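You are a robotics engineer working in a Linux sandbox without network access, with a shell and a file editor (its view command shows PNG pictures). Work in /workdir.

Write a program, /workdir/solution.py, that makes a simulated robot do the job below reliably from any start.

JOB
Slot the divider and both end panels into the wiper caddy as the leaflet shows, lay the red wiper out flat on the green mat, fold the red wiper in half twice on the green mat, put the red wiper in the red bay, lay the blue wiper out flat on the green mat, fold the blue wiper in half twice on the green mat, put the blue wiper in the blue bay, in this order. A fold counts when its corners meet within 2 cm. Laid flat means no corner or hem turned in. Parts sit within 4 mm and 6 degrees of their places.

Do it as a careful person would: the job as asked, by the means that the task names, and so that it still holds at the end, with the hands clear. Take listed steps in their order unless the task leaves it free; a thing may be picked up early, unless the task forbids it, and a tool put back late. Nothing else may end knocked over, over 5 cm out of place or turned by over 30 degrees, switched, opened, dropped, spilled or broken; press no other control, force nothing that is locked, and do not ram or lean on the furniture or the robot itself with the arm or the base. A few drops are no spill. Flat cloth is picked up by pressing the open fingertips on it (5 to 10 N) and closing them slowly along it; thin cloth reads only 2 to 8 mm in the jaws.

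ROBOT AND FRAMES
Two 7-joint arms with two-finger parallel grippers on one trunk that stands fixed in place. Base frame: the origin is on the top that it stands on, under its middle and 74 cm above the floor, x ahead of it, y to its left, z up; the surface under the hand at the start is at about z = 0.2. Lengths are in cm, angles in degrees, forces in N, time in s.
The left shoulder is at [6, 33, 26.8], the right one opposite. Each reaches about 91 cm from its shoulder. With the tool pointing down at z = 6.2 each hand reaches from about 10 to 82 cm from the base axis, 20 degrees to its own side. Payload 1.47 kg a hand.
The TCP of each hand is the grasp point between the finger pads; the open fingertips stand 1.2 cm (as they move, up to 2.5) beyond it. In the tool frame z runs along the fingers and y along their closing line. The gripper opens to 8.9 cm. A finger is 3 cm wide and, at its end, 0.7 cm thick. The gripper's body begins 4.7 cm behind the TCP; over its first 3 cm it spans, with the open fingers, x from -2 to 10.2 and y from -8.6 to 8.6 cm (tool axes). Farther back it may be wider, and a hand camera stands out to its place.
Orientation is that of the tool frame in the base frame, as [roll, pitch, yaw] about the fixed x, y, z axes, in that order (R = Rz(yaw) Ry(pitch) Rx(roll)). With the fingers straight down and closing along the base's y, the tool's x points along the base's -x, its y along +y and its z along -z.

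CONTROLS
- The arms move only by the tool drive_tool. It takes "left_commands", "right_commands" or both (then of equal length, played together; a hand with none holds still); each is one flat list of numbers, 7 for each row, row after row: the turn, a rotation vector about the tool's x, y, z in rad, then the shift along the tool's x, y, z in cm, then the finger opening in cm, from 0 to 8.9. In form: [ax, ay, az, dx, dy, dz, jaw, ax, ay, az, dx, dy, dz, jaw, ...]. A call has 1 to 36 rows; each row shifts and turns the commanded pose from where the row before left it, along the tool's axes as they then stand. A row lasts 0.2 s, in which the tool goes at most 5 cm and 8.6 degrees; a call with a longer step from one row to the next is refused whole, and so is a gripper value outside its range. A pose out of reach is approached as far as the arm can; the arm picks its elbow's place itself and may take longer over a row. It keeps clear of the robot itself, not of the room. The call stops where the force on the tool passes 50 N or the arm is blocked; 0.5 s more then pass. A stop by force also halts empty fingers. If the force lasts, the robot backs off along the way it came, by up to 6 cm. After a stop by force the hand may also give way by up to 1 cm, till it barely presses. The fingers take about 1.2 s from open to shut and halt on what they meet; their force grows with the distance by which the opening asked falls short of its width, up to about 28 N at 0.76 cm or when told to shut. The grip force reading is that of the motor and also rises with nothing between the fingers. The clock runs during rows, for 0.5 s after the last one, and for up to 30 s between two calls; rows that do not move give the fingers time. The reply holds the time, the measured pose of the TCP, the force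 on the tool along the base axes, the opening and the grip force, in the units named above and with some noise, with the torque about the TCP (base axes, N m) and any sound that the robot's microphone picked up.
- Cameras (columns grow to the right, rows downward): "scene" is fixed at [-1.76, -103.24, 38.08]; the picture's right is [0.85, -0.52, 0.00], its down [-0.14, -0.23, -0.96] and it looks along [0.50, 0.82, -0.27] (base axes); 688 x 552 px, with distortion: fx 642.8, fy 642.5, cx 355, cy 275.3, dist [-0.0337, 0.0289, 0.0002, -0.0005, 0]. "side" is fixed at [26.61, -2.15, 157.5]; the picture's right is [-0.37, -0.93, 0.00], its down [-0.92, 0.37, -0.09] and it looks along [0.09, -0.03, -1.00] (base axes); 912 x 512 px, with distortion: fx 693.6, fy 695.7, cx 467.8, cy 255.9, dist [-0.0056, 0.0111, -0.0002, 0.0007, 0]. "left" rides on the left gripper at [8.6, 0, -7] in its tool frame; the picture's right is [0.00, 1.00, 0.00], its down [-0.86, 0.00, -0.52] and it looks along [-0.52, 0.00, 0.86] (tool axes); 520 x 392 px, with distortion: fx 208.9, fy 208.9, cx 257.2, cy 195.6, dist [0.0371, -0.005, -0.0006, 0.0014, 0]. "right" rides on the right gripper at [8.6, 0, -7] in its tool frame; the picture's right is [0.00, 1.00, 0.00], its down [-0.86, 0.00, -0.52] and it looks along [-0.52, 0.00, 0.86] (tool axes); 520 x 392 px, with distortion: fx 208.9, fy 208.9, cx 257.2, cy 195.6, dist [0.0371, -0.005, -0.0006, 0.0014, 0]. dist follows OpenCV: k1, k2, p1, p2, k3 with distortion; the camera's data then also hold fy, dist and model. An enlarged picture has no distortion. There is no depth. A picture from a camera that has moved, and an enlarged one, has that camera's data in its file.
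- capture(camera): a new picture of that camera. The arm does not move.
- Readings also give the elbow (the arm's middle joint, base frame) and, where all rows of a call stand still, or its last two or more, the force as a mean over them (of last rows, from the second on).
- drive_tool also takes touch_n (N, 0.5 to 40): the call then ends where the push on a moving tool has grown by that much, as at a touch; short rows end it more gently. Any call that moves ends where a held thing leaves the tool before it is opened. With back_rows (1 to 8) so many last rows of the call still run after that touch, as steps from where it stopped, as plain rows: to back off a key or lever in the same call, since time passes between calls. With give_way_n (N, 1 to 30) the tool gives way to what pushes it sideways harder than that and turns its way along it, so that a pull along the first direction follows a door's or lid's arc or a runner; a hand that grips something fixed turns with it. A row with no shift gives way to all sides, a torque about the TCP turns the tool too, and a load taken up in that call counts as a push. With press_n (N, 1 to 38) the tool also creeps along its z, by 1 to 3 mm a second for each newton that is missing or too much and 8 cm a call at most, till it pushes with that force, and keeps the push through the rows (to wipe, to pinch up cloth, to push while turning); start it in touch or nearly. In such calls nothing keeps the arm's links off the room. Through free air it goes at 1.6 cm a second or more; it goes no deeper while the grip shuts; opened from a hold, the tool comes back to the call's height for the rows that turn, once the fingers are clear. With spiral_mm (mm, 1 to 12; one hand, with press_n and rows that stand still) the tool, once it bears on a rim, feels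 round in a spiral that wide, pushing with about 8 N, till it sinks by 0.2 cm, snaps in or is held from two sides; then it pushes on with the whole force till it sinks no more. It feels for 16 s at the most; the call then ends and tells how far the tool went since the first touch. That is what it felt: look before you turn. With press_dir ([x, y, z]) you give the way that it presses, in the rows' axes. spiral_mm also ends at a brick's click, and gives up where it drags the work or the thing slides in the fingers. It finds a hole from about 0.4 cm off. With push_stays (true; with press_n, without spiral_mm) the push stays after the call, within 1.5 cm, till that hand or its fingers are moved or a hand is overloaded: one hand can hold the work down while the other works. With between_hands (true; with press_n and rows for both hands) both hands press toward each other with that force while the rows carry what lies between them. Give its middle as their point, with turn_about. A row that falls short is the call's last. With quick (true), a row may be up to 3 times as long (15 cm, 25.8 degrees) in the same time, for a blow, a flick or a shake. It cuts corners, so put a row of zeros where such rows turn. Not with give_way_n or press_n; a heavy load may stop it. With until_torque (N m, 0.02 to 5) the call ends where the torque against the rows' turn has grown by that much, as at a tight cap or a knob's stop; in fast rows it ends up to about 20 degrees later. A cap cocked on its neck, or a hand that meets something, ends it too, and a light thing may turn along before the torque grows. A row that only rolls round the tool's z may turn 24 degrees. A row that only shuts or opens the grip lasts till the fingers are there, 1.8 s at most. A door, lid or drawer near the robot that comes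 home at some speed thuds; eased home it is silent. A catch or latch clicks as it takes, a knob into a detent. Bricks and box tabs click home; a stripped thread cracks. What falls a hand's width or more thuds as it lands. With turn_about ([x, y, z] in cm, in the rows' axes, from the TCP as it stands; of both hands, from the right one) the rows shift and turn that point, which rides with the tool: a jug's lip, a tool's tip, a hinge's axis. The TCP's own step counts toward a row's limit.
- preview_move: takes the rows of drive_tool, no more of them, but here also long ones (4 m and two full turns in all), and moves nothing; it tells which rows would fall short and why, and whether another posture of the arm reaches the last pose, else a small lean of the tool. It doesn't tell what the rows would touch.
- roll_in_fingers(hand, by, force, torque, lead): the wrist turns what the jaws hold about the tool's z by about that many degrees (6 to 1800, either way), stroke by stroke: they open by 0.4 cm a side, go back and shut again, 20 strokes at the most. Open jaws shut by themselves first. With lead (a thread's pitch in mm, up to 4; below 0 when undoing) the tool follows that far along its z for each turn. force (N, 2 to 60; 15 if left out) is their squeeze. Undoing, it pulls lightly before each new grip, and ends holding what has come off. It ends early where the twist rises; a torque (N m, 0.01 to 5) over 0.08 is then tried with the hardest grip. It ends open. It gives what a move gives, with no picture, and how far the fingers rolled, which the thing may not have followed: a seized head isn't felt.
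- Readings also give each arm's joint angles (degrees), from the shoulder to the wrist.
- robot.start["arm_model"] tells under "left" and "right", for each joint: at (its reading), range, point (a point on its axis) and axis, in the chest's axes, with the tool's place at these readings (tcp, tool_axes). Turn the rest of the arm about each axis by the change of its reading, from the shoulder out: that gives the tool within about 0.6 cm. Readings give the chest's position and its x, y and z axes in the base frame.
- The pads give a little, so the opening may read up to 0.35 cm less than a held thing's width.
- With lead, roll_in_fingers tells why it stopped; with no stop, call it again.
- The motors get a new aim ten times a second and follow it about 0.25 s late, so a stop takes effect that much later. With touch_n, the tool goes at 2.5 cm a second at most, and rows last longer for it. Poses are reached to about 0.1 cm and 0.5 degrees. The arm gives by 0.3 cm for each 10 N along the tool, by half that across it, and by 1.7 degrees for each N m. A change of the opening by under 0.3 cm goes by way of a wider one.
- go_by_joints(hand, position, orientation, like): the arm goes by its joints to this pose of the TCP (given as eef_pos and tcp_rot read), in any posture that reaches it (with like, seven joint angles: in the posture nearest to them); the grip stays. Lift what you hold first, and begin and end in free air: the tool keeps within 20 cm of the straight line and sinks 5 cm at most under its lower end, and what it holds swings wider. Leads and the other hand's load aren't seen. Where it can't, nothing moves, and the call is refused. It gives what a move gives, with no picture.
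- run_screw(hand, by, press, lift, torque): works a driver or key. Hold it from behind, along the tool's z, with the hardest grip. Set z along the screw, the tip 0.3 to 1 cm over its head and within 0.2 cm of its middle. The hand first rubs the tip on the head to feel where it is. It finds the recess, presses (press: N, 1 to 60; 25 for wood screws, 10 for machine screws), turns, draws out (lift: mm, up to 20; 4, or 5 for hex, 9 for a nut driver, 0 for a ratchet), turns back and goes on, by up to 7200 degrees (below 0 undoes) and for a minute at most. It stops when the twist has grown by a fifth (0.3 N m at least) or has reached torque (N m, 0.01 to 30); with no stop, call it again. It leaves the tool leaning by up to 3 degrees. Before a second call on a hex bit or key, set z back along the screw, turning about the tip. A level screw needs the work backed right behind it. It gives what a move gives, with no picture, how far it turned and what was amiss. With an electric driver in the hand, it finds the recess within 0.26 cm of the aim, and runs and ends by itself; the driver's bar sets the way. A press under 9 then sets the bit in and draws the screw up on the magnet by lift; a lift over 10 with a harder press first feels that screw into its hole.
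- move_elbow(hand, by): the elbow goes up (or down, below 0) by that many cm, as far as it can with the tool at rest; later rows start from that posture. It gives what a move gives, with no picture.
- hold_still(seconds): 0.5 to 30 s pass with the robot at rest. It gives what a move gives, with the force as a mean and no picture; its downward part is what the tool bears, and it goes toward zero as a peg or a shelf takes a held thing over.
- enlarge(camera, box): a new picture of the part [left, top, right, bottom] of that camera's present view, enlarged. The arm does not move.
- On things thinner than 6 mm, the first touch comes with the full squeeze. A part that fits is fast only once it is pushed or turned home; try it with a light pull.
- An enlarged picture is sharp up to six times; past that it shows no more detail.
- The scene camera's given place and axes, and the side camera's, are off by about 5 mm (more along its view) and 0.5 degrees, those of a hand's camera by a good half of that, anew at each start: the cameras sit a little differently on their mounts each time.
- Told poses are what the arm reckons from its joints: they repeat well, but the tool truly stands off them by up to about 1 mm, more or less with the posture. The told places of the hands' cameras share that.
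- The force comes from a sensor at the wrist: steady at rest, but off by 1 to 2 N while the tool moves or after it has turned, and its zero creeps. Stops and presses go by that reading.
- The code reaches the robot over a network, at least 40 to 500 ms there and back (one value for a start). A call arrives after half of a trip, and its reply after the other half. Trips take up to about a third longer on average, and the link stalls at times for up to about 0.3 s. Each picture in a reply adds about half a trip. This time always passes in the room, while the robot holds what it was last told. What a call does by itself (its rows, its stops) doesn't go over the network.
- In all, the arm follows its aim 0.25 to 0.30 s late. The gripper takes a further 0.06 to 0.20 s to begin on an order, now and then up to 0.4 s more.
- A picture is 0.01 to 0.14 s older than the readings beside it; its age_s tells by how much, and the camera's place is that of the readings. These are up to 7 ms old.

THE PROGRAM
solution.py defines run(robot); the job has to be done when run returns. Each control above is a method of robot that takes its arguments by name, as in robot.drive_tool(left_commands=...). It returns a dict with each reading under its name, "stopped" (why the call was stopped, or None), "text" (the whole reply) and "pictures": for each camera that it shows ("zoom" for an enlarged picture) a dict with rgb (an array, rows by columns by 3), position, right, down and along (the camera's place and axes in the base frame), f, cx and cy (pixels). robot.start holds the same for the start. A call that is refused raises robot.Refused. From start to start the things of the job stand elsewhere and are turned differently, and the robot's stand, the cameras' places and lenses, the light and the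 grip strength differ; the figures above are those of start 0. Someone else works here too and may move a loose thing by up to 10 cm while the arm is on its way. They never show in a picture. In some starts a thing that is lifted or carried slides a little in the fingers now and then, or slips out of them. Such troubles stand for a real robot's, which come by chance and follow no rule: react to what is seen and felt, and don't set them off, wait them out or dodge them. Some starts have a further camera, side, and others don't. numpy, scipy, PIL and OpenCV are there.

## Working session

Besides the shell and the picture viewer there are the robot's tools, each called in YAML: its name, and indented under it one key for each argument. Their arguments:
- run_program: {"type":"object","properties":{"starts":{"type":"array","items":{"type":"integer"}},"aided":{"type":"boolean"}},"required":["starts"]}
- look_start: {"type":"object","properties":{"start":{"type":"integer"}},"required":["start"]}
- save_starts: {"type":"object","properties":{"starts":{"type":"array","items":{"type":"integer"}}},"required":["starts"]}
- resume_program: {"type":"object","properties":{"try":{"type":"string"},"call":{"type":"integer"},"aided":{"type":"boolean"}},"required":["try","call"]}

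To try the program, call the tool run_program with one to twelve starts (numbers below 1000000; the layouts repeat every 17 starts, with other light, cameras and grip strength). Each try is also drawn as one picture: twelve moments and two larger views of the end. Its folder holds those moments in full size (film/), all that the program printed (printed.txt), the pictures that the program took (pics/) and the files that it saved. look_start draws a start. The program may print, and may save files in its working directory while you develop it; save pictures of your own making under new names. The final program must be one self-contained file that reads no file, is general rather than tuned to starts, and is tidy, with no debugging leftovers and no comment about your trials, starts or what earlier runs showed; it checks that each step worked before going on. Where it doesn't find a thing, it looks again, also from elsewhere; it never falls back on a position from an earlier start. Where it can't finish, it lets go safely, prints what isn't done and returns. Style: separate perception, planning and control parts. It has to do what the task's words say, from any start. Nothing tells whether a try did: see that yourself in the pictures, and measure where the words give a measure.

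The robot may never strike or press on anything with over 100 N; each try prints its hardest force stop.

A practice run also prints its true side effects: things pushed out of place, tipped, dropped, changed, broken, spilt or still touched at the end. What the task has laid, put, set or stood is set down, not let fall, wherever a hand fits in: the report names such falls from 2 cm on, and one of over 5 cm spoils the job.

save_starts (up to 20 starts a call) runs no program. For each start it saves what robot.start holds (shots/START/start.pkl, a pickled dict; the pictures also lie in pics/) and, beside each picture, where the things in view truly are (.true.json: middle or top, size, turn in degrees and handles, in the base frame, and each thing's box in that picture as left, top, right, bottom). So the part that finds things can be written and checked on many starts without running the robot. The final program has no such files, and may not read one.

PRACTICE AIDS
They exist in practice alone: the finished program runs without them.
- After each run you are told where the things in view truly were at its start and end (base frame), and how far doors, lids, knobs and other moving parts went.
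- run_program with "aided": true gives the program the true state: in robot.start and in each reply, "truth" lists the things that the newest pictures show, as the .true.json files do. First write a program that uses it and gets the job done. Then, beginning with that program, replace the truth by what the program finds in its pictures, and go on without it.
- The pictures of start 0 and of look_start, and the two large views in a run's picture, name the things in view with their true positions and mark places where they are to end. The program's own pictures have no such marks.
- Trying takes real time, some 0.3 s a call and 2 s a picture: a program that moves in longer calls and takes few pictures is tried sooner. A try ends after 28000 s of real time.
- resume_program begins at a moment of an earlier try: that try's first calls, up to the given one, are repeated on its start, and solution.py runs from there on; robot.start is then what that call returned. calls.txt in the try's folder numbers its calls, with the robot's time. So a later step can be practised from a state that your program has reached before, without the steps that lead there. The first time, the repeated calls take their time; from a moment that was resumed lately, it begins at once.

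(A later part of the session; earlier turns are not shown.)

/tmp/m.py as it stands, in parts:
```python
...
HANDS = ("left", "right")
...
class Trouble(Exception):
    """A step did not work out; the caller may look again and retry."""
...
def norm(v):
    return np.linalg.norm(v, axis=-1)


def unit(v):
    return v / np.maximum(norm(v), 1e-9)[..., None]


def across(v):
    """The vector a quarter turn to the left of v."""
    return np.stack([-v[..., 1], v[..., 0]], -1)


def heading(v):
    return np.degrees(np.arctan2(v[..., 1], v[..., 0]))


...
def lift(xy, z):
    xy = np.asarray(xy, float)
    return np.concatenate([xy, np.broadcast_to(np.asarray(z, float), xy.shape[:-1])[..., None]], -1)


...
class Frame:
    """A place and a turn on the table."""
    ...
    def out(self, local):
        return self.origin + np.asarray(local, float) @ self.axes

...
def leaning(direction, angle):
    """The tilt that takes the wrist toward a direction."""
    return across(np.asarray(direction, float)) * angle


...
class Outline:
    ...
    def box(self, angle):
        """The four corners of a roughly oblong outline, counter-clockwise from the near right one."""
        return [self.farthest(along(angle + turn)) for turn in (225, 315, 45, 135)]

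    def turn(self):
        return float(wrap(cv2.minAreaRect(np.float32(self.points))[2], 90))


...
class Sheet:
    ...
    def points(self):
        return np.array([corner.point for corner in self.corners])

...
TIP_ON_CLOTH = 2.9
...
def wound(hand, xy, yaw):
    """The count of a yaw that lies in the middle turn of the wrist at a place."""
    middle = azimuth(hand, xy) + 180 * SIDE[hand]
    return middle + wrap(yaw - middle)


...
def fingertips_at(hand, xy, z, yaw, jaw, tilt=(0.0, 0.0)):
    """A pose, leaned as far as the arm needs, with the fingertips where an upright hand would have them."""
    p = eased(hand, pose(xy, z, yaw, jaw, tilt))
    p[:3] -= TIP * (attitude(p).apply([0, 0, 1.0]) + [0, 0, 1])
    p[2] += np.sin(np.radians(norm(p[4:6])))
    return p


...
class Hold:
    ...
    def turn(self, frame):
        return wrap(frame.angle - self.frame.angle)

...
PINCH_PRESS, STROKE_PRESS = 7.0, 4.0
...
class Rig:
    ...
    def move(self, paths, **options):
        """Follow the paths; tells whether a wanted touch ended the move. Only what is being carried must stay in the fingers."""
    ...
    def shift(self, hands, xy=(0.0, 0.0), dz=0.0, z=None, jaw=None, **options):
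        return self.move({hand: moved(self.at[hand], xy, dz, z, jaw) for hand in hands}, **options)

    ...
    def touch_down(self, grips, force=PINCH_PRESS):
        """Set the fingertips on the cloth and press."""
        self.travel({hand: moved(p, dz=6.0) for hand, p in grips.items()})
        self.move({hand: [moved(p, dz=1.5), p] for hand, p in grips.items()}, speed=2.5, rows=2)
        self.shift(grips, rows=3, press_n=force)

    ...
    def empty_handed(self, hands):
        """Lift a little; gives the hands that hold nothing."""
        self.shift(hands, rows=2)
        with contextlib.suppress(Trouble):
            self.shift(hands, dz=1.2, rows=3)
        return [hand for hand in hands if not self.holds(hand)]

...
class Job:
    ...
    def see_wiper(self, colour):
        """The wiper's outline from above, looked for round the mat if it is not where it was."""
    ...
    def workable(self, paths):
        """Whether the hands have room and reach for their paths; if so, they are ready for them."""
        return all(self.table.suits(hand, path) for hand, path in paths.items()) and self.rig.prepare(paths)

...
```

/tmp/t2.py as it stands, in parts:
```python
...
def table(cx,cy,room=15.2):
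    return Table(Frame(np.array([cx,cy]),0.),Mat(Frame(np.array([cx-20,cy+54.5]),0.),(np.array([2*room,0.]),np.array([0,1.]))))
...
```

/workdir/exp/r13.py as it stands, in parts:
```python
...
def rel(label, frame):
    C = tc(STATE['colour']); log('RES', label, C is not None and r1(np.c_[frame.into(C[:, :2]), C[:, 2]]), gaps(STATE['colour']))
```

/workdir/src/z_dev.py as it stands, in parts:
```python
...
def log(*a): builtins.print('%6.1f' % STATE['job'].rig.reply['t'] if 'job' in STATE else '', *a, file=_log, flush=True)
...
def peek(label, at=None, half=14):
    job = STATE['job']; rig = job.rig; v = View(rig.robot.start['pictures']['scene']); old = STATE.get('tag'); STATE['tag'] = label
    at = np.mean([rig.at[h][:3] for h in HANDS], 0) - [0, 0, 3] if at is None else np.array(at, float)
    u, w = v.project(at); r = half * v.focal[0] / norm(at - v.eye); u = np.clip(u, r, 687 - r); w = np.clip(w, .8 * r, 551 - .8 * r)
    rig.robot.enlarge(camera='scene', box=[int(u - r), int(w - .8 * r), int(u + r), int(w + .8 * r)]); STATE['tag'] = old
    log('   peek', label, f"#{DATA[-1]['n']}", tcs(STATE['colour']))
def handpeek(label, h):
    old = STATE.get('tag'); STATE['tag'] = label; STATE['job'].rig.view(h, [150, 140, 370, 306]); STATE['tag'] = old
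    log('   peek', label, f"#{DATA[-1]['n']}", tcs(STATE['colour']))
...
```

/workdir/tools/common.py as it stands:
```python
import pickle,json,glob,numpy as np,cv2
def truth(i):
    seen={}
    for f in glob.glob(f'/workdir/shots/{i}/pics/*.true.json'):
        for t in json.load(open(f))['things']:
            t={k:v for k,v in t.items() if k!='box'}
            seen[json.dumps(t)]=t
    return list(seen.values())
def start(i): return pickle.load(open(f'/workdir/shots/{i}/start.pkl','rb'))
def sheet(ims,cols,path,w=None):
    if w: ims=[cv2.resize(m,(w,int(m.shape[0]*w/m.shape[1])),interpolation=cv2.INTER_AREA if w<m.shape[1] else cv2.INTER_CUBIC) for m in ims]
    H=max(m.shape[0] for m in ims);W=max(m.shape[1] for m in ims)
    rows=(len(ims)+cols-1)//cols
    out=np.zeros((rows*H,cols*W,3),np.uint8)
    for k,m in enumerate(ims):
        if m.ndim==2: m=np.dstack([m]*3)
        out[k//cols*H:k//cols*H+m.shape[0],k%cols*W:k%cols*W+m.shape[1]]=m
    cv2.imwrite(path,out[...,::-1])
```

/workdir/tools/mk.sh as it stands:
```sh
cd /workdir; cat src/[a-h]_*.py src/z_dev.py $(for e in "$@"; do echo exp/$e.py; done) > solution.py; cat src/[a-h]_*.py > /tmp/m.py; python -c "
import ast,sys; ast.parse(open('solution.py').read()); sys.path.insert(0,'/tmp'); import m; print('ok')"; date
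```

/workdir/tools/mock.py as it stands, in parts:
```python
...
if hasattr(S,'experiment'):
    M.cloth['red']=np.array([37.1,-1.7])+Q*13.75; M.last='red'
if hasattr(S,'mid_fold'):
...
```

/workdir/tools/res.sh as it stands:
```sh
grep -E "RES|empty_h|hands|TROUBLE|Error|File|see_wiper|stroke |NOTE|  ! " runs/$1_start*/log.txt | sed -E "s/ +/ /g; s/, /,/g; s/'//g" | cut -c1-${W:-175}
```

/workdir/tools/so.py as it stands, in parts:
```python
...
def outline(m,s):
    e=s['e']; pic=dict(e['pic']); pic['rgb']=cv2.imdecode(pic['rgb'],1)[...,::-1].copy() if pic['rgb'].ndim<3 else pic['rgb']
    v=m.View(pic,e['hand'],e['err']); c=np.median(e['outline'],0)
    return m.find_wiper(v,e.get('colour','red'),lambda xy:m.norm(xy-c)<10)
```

View /workdir/v/a.png

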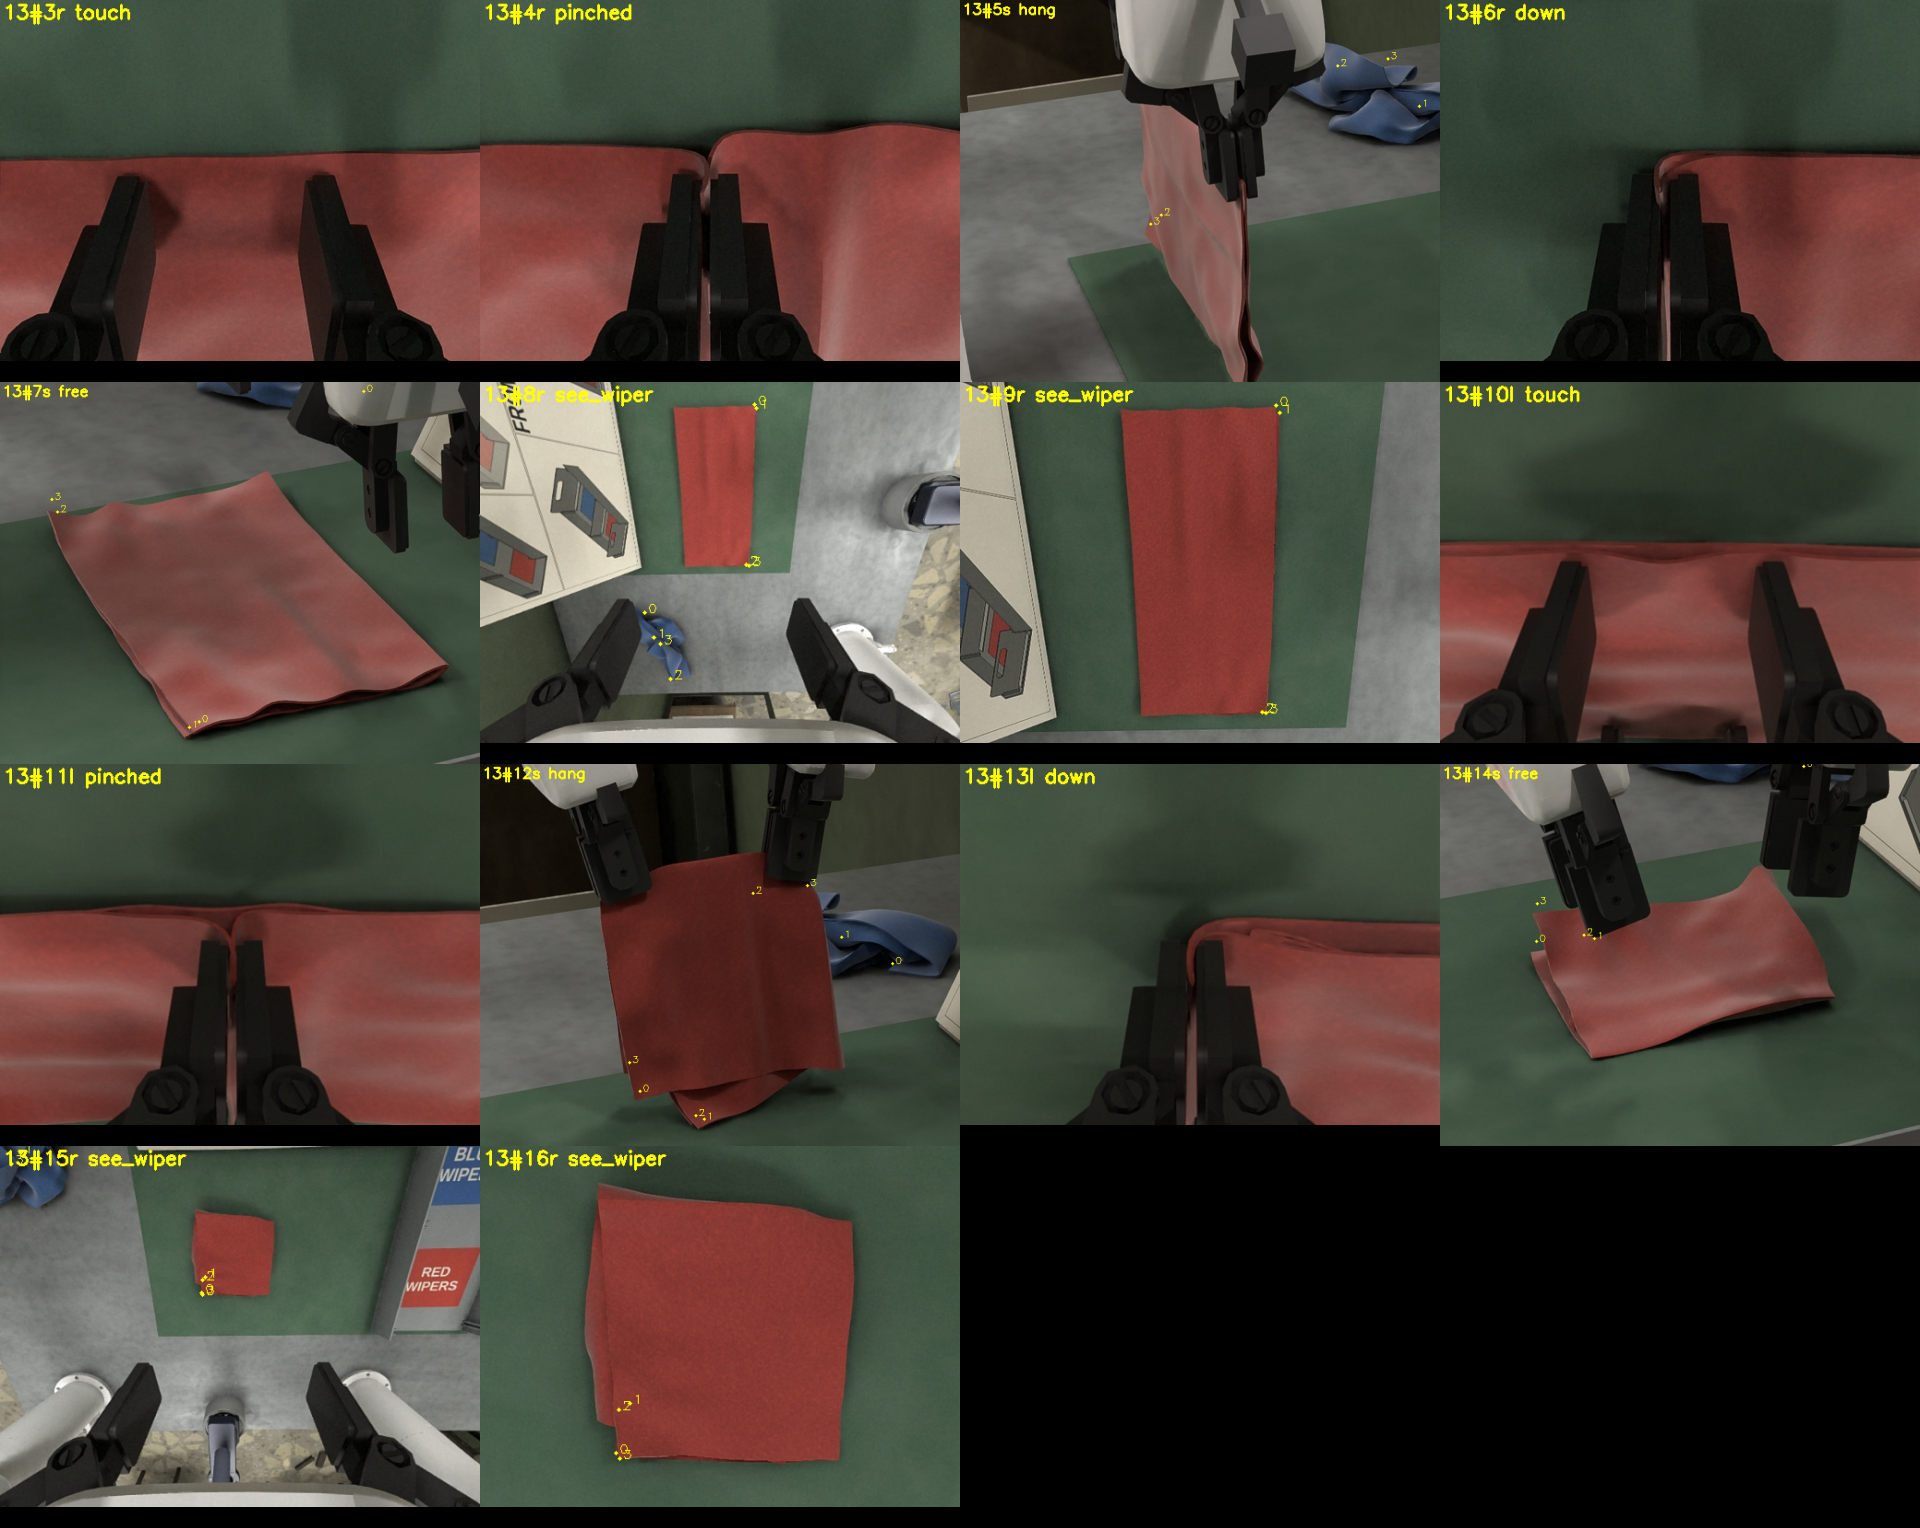

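```bash
cd /workdir && awk '$2>431 && $2<436' runs/033_start13/calls.txt | tr '\n' ';'; cat > exp/m2.py <<'E'
def strip_mid(outline, creaseward):
    c = np.array([k.point for k in outline.box(outline.turn())]); mids = sorted([(c[0] + c[3]) / 2, (c[1] + c[2]) / 2], key=lambda p: p @ creaseward)
    u = unit(mids[1] - mids[0]); near = outline.points[np.abs((outline.points - mids[0]) @ across(u)) < 2.5]; t = (near - mids[0]) @ u
    return mids[0] + np.median(t[t < 6]) * u, mids[0] + np.median(t[t > 6]) * u, u
def cone(job, outline, creaseward, pitch=40.0, inset=1.0, width=5.0):
    STATE['stage'] = 2; rig = job.rig; a, b, u = strip_mid(outline, creaseward); place = b - inset * u
    for hand, s, flip in itertools.product(HANDS, (1, -1), (180, 0)):
        yaw = wound(hand, place, heading(u) + flip); d = s * across(u); F = Frame(place - 4 * u - 12 * d, float(heading(d)))
        grip = fingertips_at(hand, place, TIP_ON_CLOTH, yaw, width)
        at = lambda xy, z, k, jaw=0.0: fingertips_at(hand, xy, z, yaw, jaw, leaning(-u, k * pitch))
        up = [at(place - 0.5 * u, 7, 0.1), at(place - 3 * u, 15, 0.6), at(place - 4 * u, 23, 1), at(F.origin, 23, 1)]
        down = [at(F.out([x, 0]), z, 1) for x, z in ((2, 20), (6, 18), (13, 11.5), (19, 5.5), (21, 3.6))]
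        if all(abs(norm(p[4:6]) - pitch) < 1 for p in down) and job.workable({hand: [grip, *up, *down]}): break
    else: raise Trouble('no reach')
    log('NOTE', hand, s, flip); rel('F2 before', F)
    rig.touch_down({hand: grip}); handpeek('touch', hand)
    rig.shift([hand], dz=-0.01, jaw=0.0, rows=10, press_n=PINCH_PRESS); rig.empty_handed([hand]); handpeek('pinched', hand); rel('pinched', F)
    rig.move({hand: up}, speed=1.5, turn=4.0); rig.shift([hand], rows=2); peek('hang', lift(F.origin, 12.0), 15); rel('hang', F)
    rig.move({hand: down}, speed=1.2); peek('down', lift(F.out([12.0, 0.0]), 1.0), 14); rel('down', F)
    rig.move({hand: at(F.out([22, 0]), 3.6, 1, 3.0)}, rows=5); rig.shift([hand], dz=8.0)
    job.table.sighted[STATE['colour']] = F.out([13.0, 0.0]); peek('free', lift(F.out([13.0, 0.0]), 1.0), 13); rel('free', F)
def experiment(job):
    job.table.sighted['red'] = np.array([37.0, -1.7])
    cone(job, job.see_wiper('red'), np.array([1.0, 0])); job.see_wiper('red')
E
sh tools/mk.sh r13 m1 m2; sed -i "s/M.cloth\['red'\]=np.array(\[37.1,-1.7\])+Q\*13.75/M.cloth['red']=np.array([37.1,-1.7])+Q*[6.9 if os.environ.get('STRIP') else 13.75,13.75]/" tools/mock.py; STRIP=1 python tools/mock.py 13 | grep -vE "peek|TRUE|RES" | cut -c1-170 | head
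```

```text
237 433.2 s drive_tool;238 434.0 s drive_tool;239 434.2 s capture;240 434.4 s enlarge;ok
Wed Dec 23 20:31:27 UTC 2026
   5.6   see_wiper #2 l cover 0.521 fault 10.5 dent [0.1, 0.1, 0.1, 0.1] ruck [0.0, 0.0, 0.0, 0.0] size [14.1, 28.0] mat 1.00
   6.6       joints l [0.0, 0.0, 0.0, 0.0, 0.0, 0.0, 43.6] 4.0s
  10.6 NOTE left 1 180
  20.2   empty_handed l ok 0.22;
  37.8   see_wiper #9 l cover 0.521 fault 10.5 dent [0.1, 0.0, 0.1, 0.1] ruck [0.0, 0.0, 0.0, 0.0] size [14.0, 28.0] mat 1.00
  37.8 > let_go
  41.2 end; real 0
```

```bash
cd /workdir; ls; wc -l src/*.py exp/m1.py exp/m2.py exp/r13.py; cat exp/r13.py exp/m1.py exp/m2.py
```

```text
exp
old
pics
runs
shots
solution.py
src
start0
tools
v
   140 src/a_head.py
   191 src/b_view.py
   190 src/c_things.py
   252 src/d_cloth.py
   622 src/e_plan.py
   288 src/f_rig.py
   423 src/g_job.py
   164 src/x_base.py
   130 src/z_dev.py
    36 exp/m1.py
    24 exp/m2.py
    14 exp/r13.py
  2474 total
_run0 = run
def run(robot):
    robot.start.setdefault('pictures', {})
    if 'scene' not in robot.start['pictures']:
        for c in ('scene', 'left', 'right'): robot.start['pictures'][c] = robot.capture(camera=c)['pictures'][c]
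    _run0(robot)
def _steps(job):
    job.table.caddy = Frame(np.array([41.63, -40.91]), 0.15); job.table.mat = Mat(Frame(np.array([21.5, 13.5]), 0.1), (np.array([31.2, -15.0]), np.array([0.0, 1.0])))
    job.rig.errors.update(left=np.array([-0.01, -0.11, -0.76, -0.04, 0.1, 0.21]), right=np.array([0.29, -0.01, 0.1, -0.45, -0.12, -0.27]))
    job.table.sighted['red'] = job.table.spot()[0].origin; STATE.update(colour='red', stage=0)
    yield 'experiment', lambda: experiment(job)
Job.steps = _steps
def rel(label, frame):
    C = tc(STATE['colour']); log('RES', label, C is not None and r1(np.c_[frame.into(C[:, :2]), C[:, 2]]), gaps(STATE['colour']))
def mid_holds(a, b, widths, insets, splays):
    u = unit(b - a); frame = Frame((a + b) / 2, float(heading(u)) - 90); found = []
    for order in (HANDS, HANDS[::-1]):
        P = [Pinch(p + i * w, frame.axes[0], wd, 0.0, s) for p, w, wd, i, s in zip((a, b), (u, -u), widths, insets, splays)]
        found += holds(frame, dict(zip(order, P)))[:2]
    return found
LAY = ((2.0, 14.6), (5.0, 13.2), (10.0, 9.0), (14.0, 5.0), (15.5, 3.4))
def mid_fold(job, options, label, hang=17.0, lay=LAY):
    rig = job.rig
    for hold, frame in options:
        up = {h: [hold.pose(h, hold.frame, 0.0, z) for z in (7.0, hang)] + [hold.pose(h, frame, 0.0, hang)] for h in HANDS}
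        down, grips = hold.paths(frame, lay), hold.grips()
        if hold.fits(job.table) and job.workable({h: [grips[h], *up[h], *down[h]] for h in HANDS}): break
    else: raise Trouble('no reach')
    h0 = next(iter(hold.pinches)); rel(label + ' before', hold.frame); log('  hands', {h: (r1(hold.frame.into(p.place)), p.splay) for h, p in hold.pinches.items()})
    rig.touch_down(grips); handpeek('touch', h0)
    rig.shift(grips, dz=-0.01, jaw=0.0, rows=9, press_n=PINCH_PRESS); rig.empty_handed(grips); handpeek('pinched', h0); rel(label + ' pinched', hold.frame)
    rig.move({h: w[:2] for h, w in up.items()}, speed=1.5); rig.move({h: w[2:] for h, w in up.items()}, speed=2.0, turn=5.0); rig.shift(HANDS, rows=2)
    peek('hang', lift(frame.origin, 9.0), 15); rel(label + ' hang', frame)
    rig.move(down, speed=1.2); handpeek('down', h0); rel(label + ' down', frame)
    rig.move({h: hold.pose(h, frame, lay[-1][0] + 1.0, lay[-1][1], jaw=3.0) for h in HANDS}, rows=5); rig.shift(HANDS, dz=7.0)
    job.table.sighted[STATE['colour']] = frame.out([10.0, 0.0]); peek('free', lift(frame.out([10.0, 0.0]), 1.0), 13); rel(label + ' free', frame)
    return frame
def m_first(job, sheet, off=0.45, width=4.0):
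    STATE['stage'] = 1; c = sheet.points; spot, _ = job.table.spot(); d = -off * along(sheet.frame.angle)
    H = mid_holds((c[0] + c[1]) / 2 + d, (c[2] + c[3]) / 2 + d, (width, width), (1.9, 1.9), (0, 0))
    return mid_fold(job, [(h, Frame(spot.out([-10.0, 0]), spot.angle)) for h in H], 'F1')
def m_second(job, outline, creaseward, width=4.6, insets=(1.8, 1.9), splays=(12, 12)):
    STATE['stage'] = 2; c = np.array([k.point for k in outline.box(outline.turn())]); mids = sorted([(c[0] + c[3]) / 2, (c[1] + c[2]) / 2], key=lambda p: p @ creaseward)
    u = unit(mids[1] - mids[0]); near = outline.points[np.abs((outline.points - mids[0]) @ across(u)) < 2.5]; t = (near - mids[0]) @ u
    a, b = mids[0] + np.median(t[t < 6]) * u, mids[0] + np.median(t[t > 6]) * u
    H = mid_holds(a, b, (width, width), insets, splays); spot, _ = job.table.spot()
    return mid_fold(job, [(h, Frame(h.frame.out([-9.0 * s, 0]), h.frame.angle + 90 - 90 * s)) if s > 0 else (h, None) for h in H for s in (1,)], 'F2')
def experiment(job):
    frame = m_first(job, read_sheet(job.see_wiper('red')))
    frame = m_second(job, job.see_wiper('red'), along(frame.angle)); job.see_wiper('red')
def strip_mid(outline, creaseward):
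    c = np.array([k.point for k in outline.box(outline.turn())]); mids = sorted([(c[0] + c[3]) / 2, (c[1] + c[2]) / 2], key=lambda p: p @ creaseward)
    u = unit(mids[1] - mids[0]); near = outline.points[np.abs((outline.points - mids[0]) @ across(u)) < 2.5]; t = (near - mids[0]) @ u
    return mids[0] + np.median(t[t < 6]) * u, mids[0] + np.median(t[t > 6]) * u, u
def cone(job, outline, creaseward, pitch=40.0, inset=1.0, width=5.0):
    STATE['stage'] = 2; rig = job.rig; a, b, u = strip_mid(outline, creaseward); place = b - inset * u
    for hand, s, flip in itertools.product(HANDS, (1, -1), (180, 0)):
        yaw = wound(hand, place, heading(u) + flip); d = s * across(u); F = Frame(place - 4 * u - 12 * d, float(heading(d)))
        grip = fingertips_at(hand, place, TIP_ON_CLOTH, yaw, width)
        at = lambda xy, z, k, jaw=0.0: fingertips_at(hand, xy, z, yaw, jaw, leaning(-u, k * pitch))
        up = [at(place - 0.5 * u, 7, 0.1), at(place - 3 * u, 15, 0.6), at(place - 4 * u, 23, 1), at(F.origin, 23, 1)]
        down = [at(F.out([x, 0]), z, 1) for x, z in ((2, 20), (6, 18), (13, 11.5), (19, 5.5), (21, 3.6))]
        if all(abs(norm(p[4:6]) - pitch) < 1 for p in down) and job.workable({hand: [grip, *up, *down]}): break
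    else: raise Trouble('no reach')
    log('NOTE', hand, s, flip); rel('F2 before', F)
    rig.touch_down({hand: grip}); handpeek('touch', hand)
    rig.shift([hand], dz=-0.01, jaw=0.0, rows=10, press_n=PINCH_PRESS); rig.empty_handed([hand]); handpeek('pinched', hand); rel('pinched', F)
    rig.move({hand: up}, speed=1.5, turn=4.0); rig.shift([hand], rows=2); peek('hang', lift(F.origin, 12.0), 15); rel('hang', F)
    rig.move({hand: down}, speed=1.2); peek('down', lift(F.out([12.0, 0.0]), 1.0), 14); rel('down', F)
    rig.move({hand: at(F.out([22, 0]), 3.6, 1, 3.0)}, rows=5); rig.shift([hand], dz=8.0)
    job.table.sighted[STATE['colour']] = F.out([13.0, 0.0]); peek('free', lift(F.out([13.0, 0.0]), 1.0), 13); rel('free', F)
def experiment(job):
    job.table.sighted['red'] = np.array([37.0, -1.7])
    cone(job, job.see_wiper('red'), np.array([1.0, 0])); job.see_wiper('red')
```

resume_program:
  try: "033_start13"
  call: 240
  aided: true

```text
start 13: the program ran to its end; ended at 491 s after 36 calls; force stops 0; side effects: none; picture: runs/034_start13/film.png
truly, at the start (base frame, cm): caddy end panel middle [15.7, -15.3, 4.3], turned -69.0 degrees; caddy divider middle [30.0, -14.8, 2.7], turned -59.0 degrees; caddy end panel middle [43.6, -18.2, 4.5], turned -58.0 degrees; red wiper middle [23.5, 27.7, 1.9], its own corners [[31.8, 20.2, 0.1], [28.6, 28.7, 0.1], [21.9, 35.6, 0.2], [25.2, 19.2, 0.4]], 21% lying open; green mat top [47.3, -19.0, 0.2], turned 90.0 degrees; red bay top [32.6, -41.0, 0.6], turned 90.0 degrees; blue wiper middle [51.0, 30.5, 1.6], its own corners [[53.9, 23.8, 0.1], [52.4, 30.8, 0.1], [49.4, 43.8, 0.1], [48.9, 27.7, 5.7]], 22% lying open; blue bay top [50.4, -41.0, 0.6], turned 90.0 degrees; wiper caddy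 middle [41.5, -41.0, 3.0], turned -90.0 degrees; wiper caddy leaflet middle [62.8, -8.8, 13.5], turned -89.0 degrees; red hose plug middle [32.2, -58.6, 0.8], turned 0.0 degrees
truly, at the end (base frame, cm): caddy end panel middle [41.4, -60.7, 4.3], turned -70.0 degrees; caddy divider middle [29.7, -63.0, 2.4], turned -56.0 degrees; caddy end panel middle [24.4, -67.2, 1.0], turned -49.0 degrees; red wiper middle [37.4, -0.7, 1.1], its own corners [[35.0, -8.4, 1.4], [39.5, -10.5, 1.0], [39.4, -10.5, 0.3], [35.6, -8.2, 0.3]], 28% lying open; green mat top [47.3, -19.0, 0.2], turned 90.0 degrees; red bay top [32.6, -41.0, 0.6], turned 90.0 degrees; blue wiper middle [51.0, 30.5, 1.6], its own corners [[53.9, 23.8, 0.1], [52.4, 30.8, 0.1], [49.4, 43.8, 0.1], [48.9, 27.7, 5.7]], 22% lying open; blue bay top [50.4, -41.0, 0.6], turned 90.0 degrees; red hose plug middle [33.8, -58.4, 0.8], turned 6.0 degrees; blue hose plug middle [36.6, -64.1, 0.8], turned 0.0 degrees; red hose plug middle [21.8, -59.3, 0.8], turned -150.0 degrees; wiper caddy middle [41.5, -41.0, 3.0], turned -90.0 degrees; yellow hose plug middle [40.2, -70.6, 0.8], turned 0.0 degrees
```

```bash
cd /workdir; sh tools/res.sh 034; python tools/dv.py 4 480 /workdir/runs/034_start13:3-12
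```

```text
 437.2 see_wiper #2 r cover 0.506 fault 10.9 dent [0.1,0.2,0.1,0.3] ruck [0.02,0.0,0.0,0.0] size [13.6,28.0] mat 1.00
 444.8 NOTE left 1 180
 444.8 RES F2 before [[-2.1,8.3,0.7],[-1.7,8.7,0.3],[25.9,7.8,0.4],[25.6,8.1,1.4]] GAPS [0.7,1.1,27.3,27.6,27.7,28.0]
 464.0 empty_handed l ok 0.24;
 464.0 RES pinched [[-0.9,7.3,0.7],[-1.8,8.2,0.4],[25.8,7.3,0.5],[24.2,7.3,1.1]] GAPS [1.3,1.7,25.1,26.0,26.7,27.6]
 470.6 RES hang [[-1.3,2.9,3.8],[-1.4,-0.3,2.0],[1.3,-0.4,2.1],[2.0,3.0,3.9]] GAPS [2.7,3.3,3.7,3.9,4.5,5.1]
 476.8 RES down [[5.2,3.6,1.4],[3.0,-0.8,1.0],[3.0,-0.7,0.3],[5.5,3.0,0.3]] GAPS [0.7,1.3,4.5,4.6,5.0,5.0]
 480.1 RES free [[5.3,3.6,1.4],[3.1,-0.8,1.0],[3.1,-0.7,0.3],[5.5,3.0,0.3]] GAPS [0.7,1.3,4.4,4.6,5.0,5.0]
 485.9 see_wiper #9 l cover 0.277 fault 15.9 dent [0.8,0.4,1.0,2.2] ruck [0.93,1.05,0.4,0.44] size [11.5,15.5] mat 1.00
7
```

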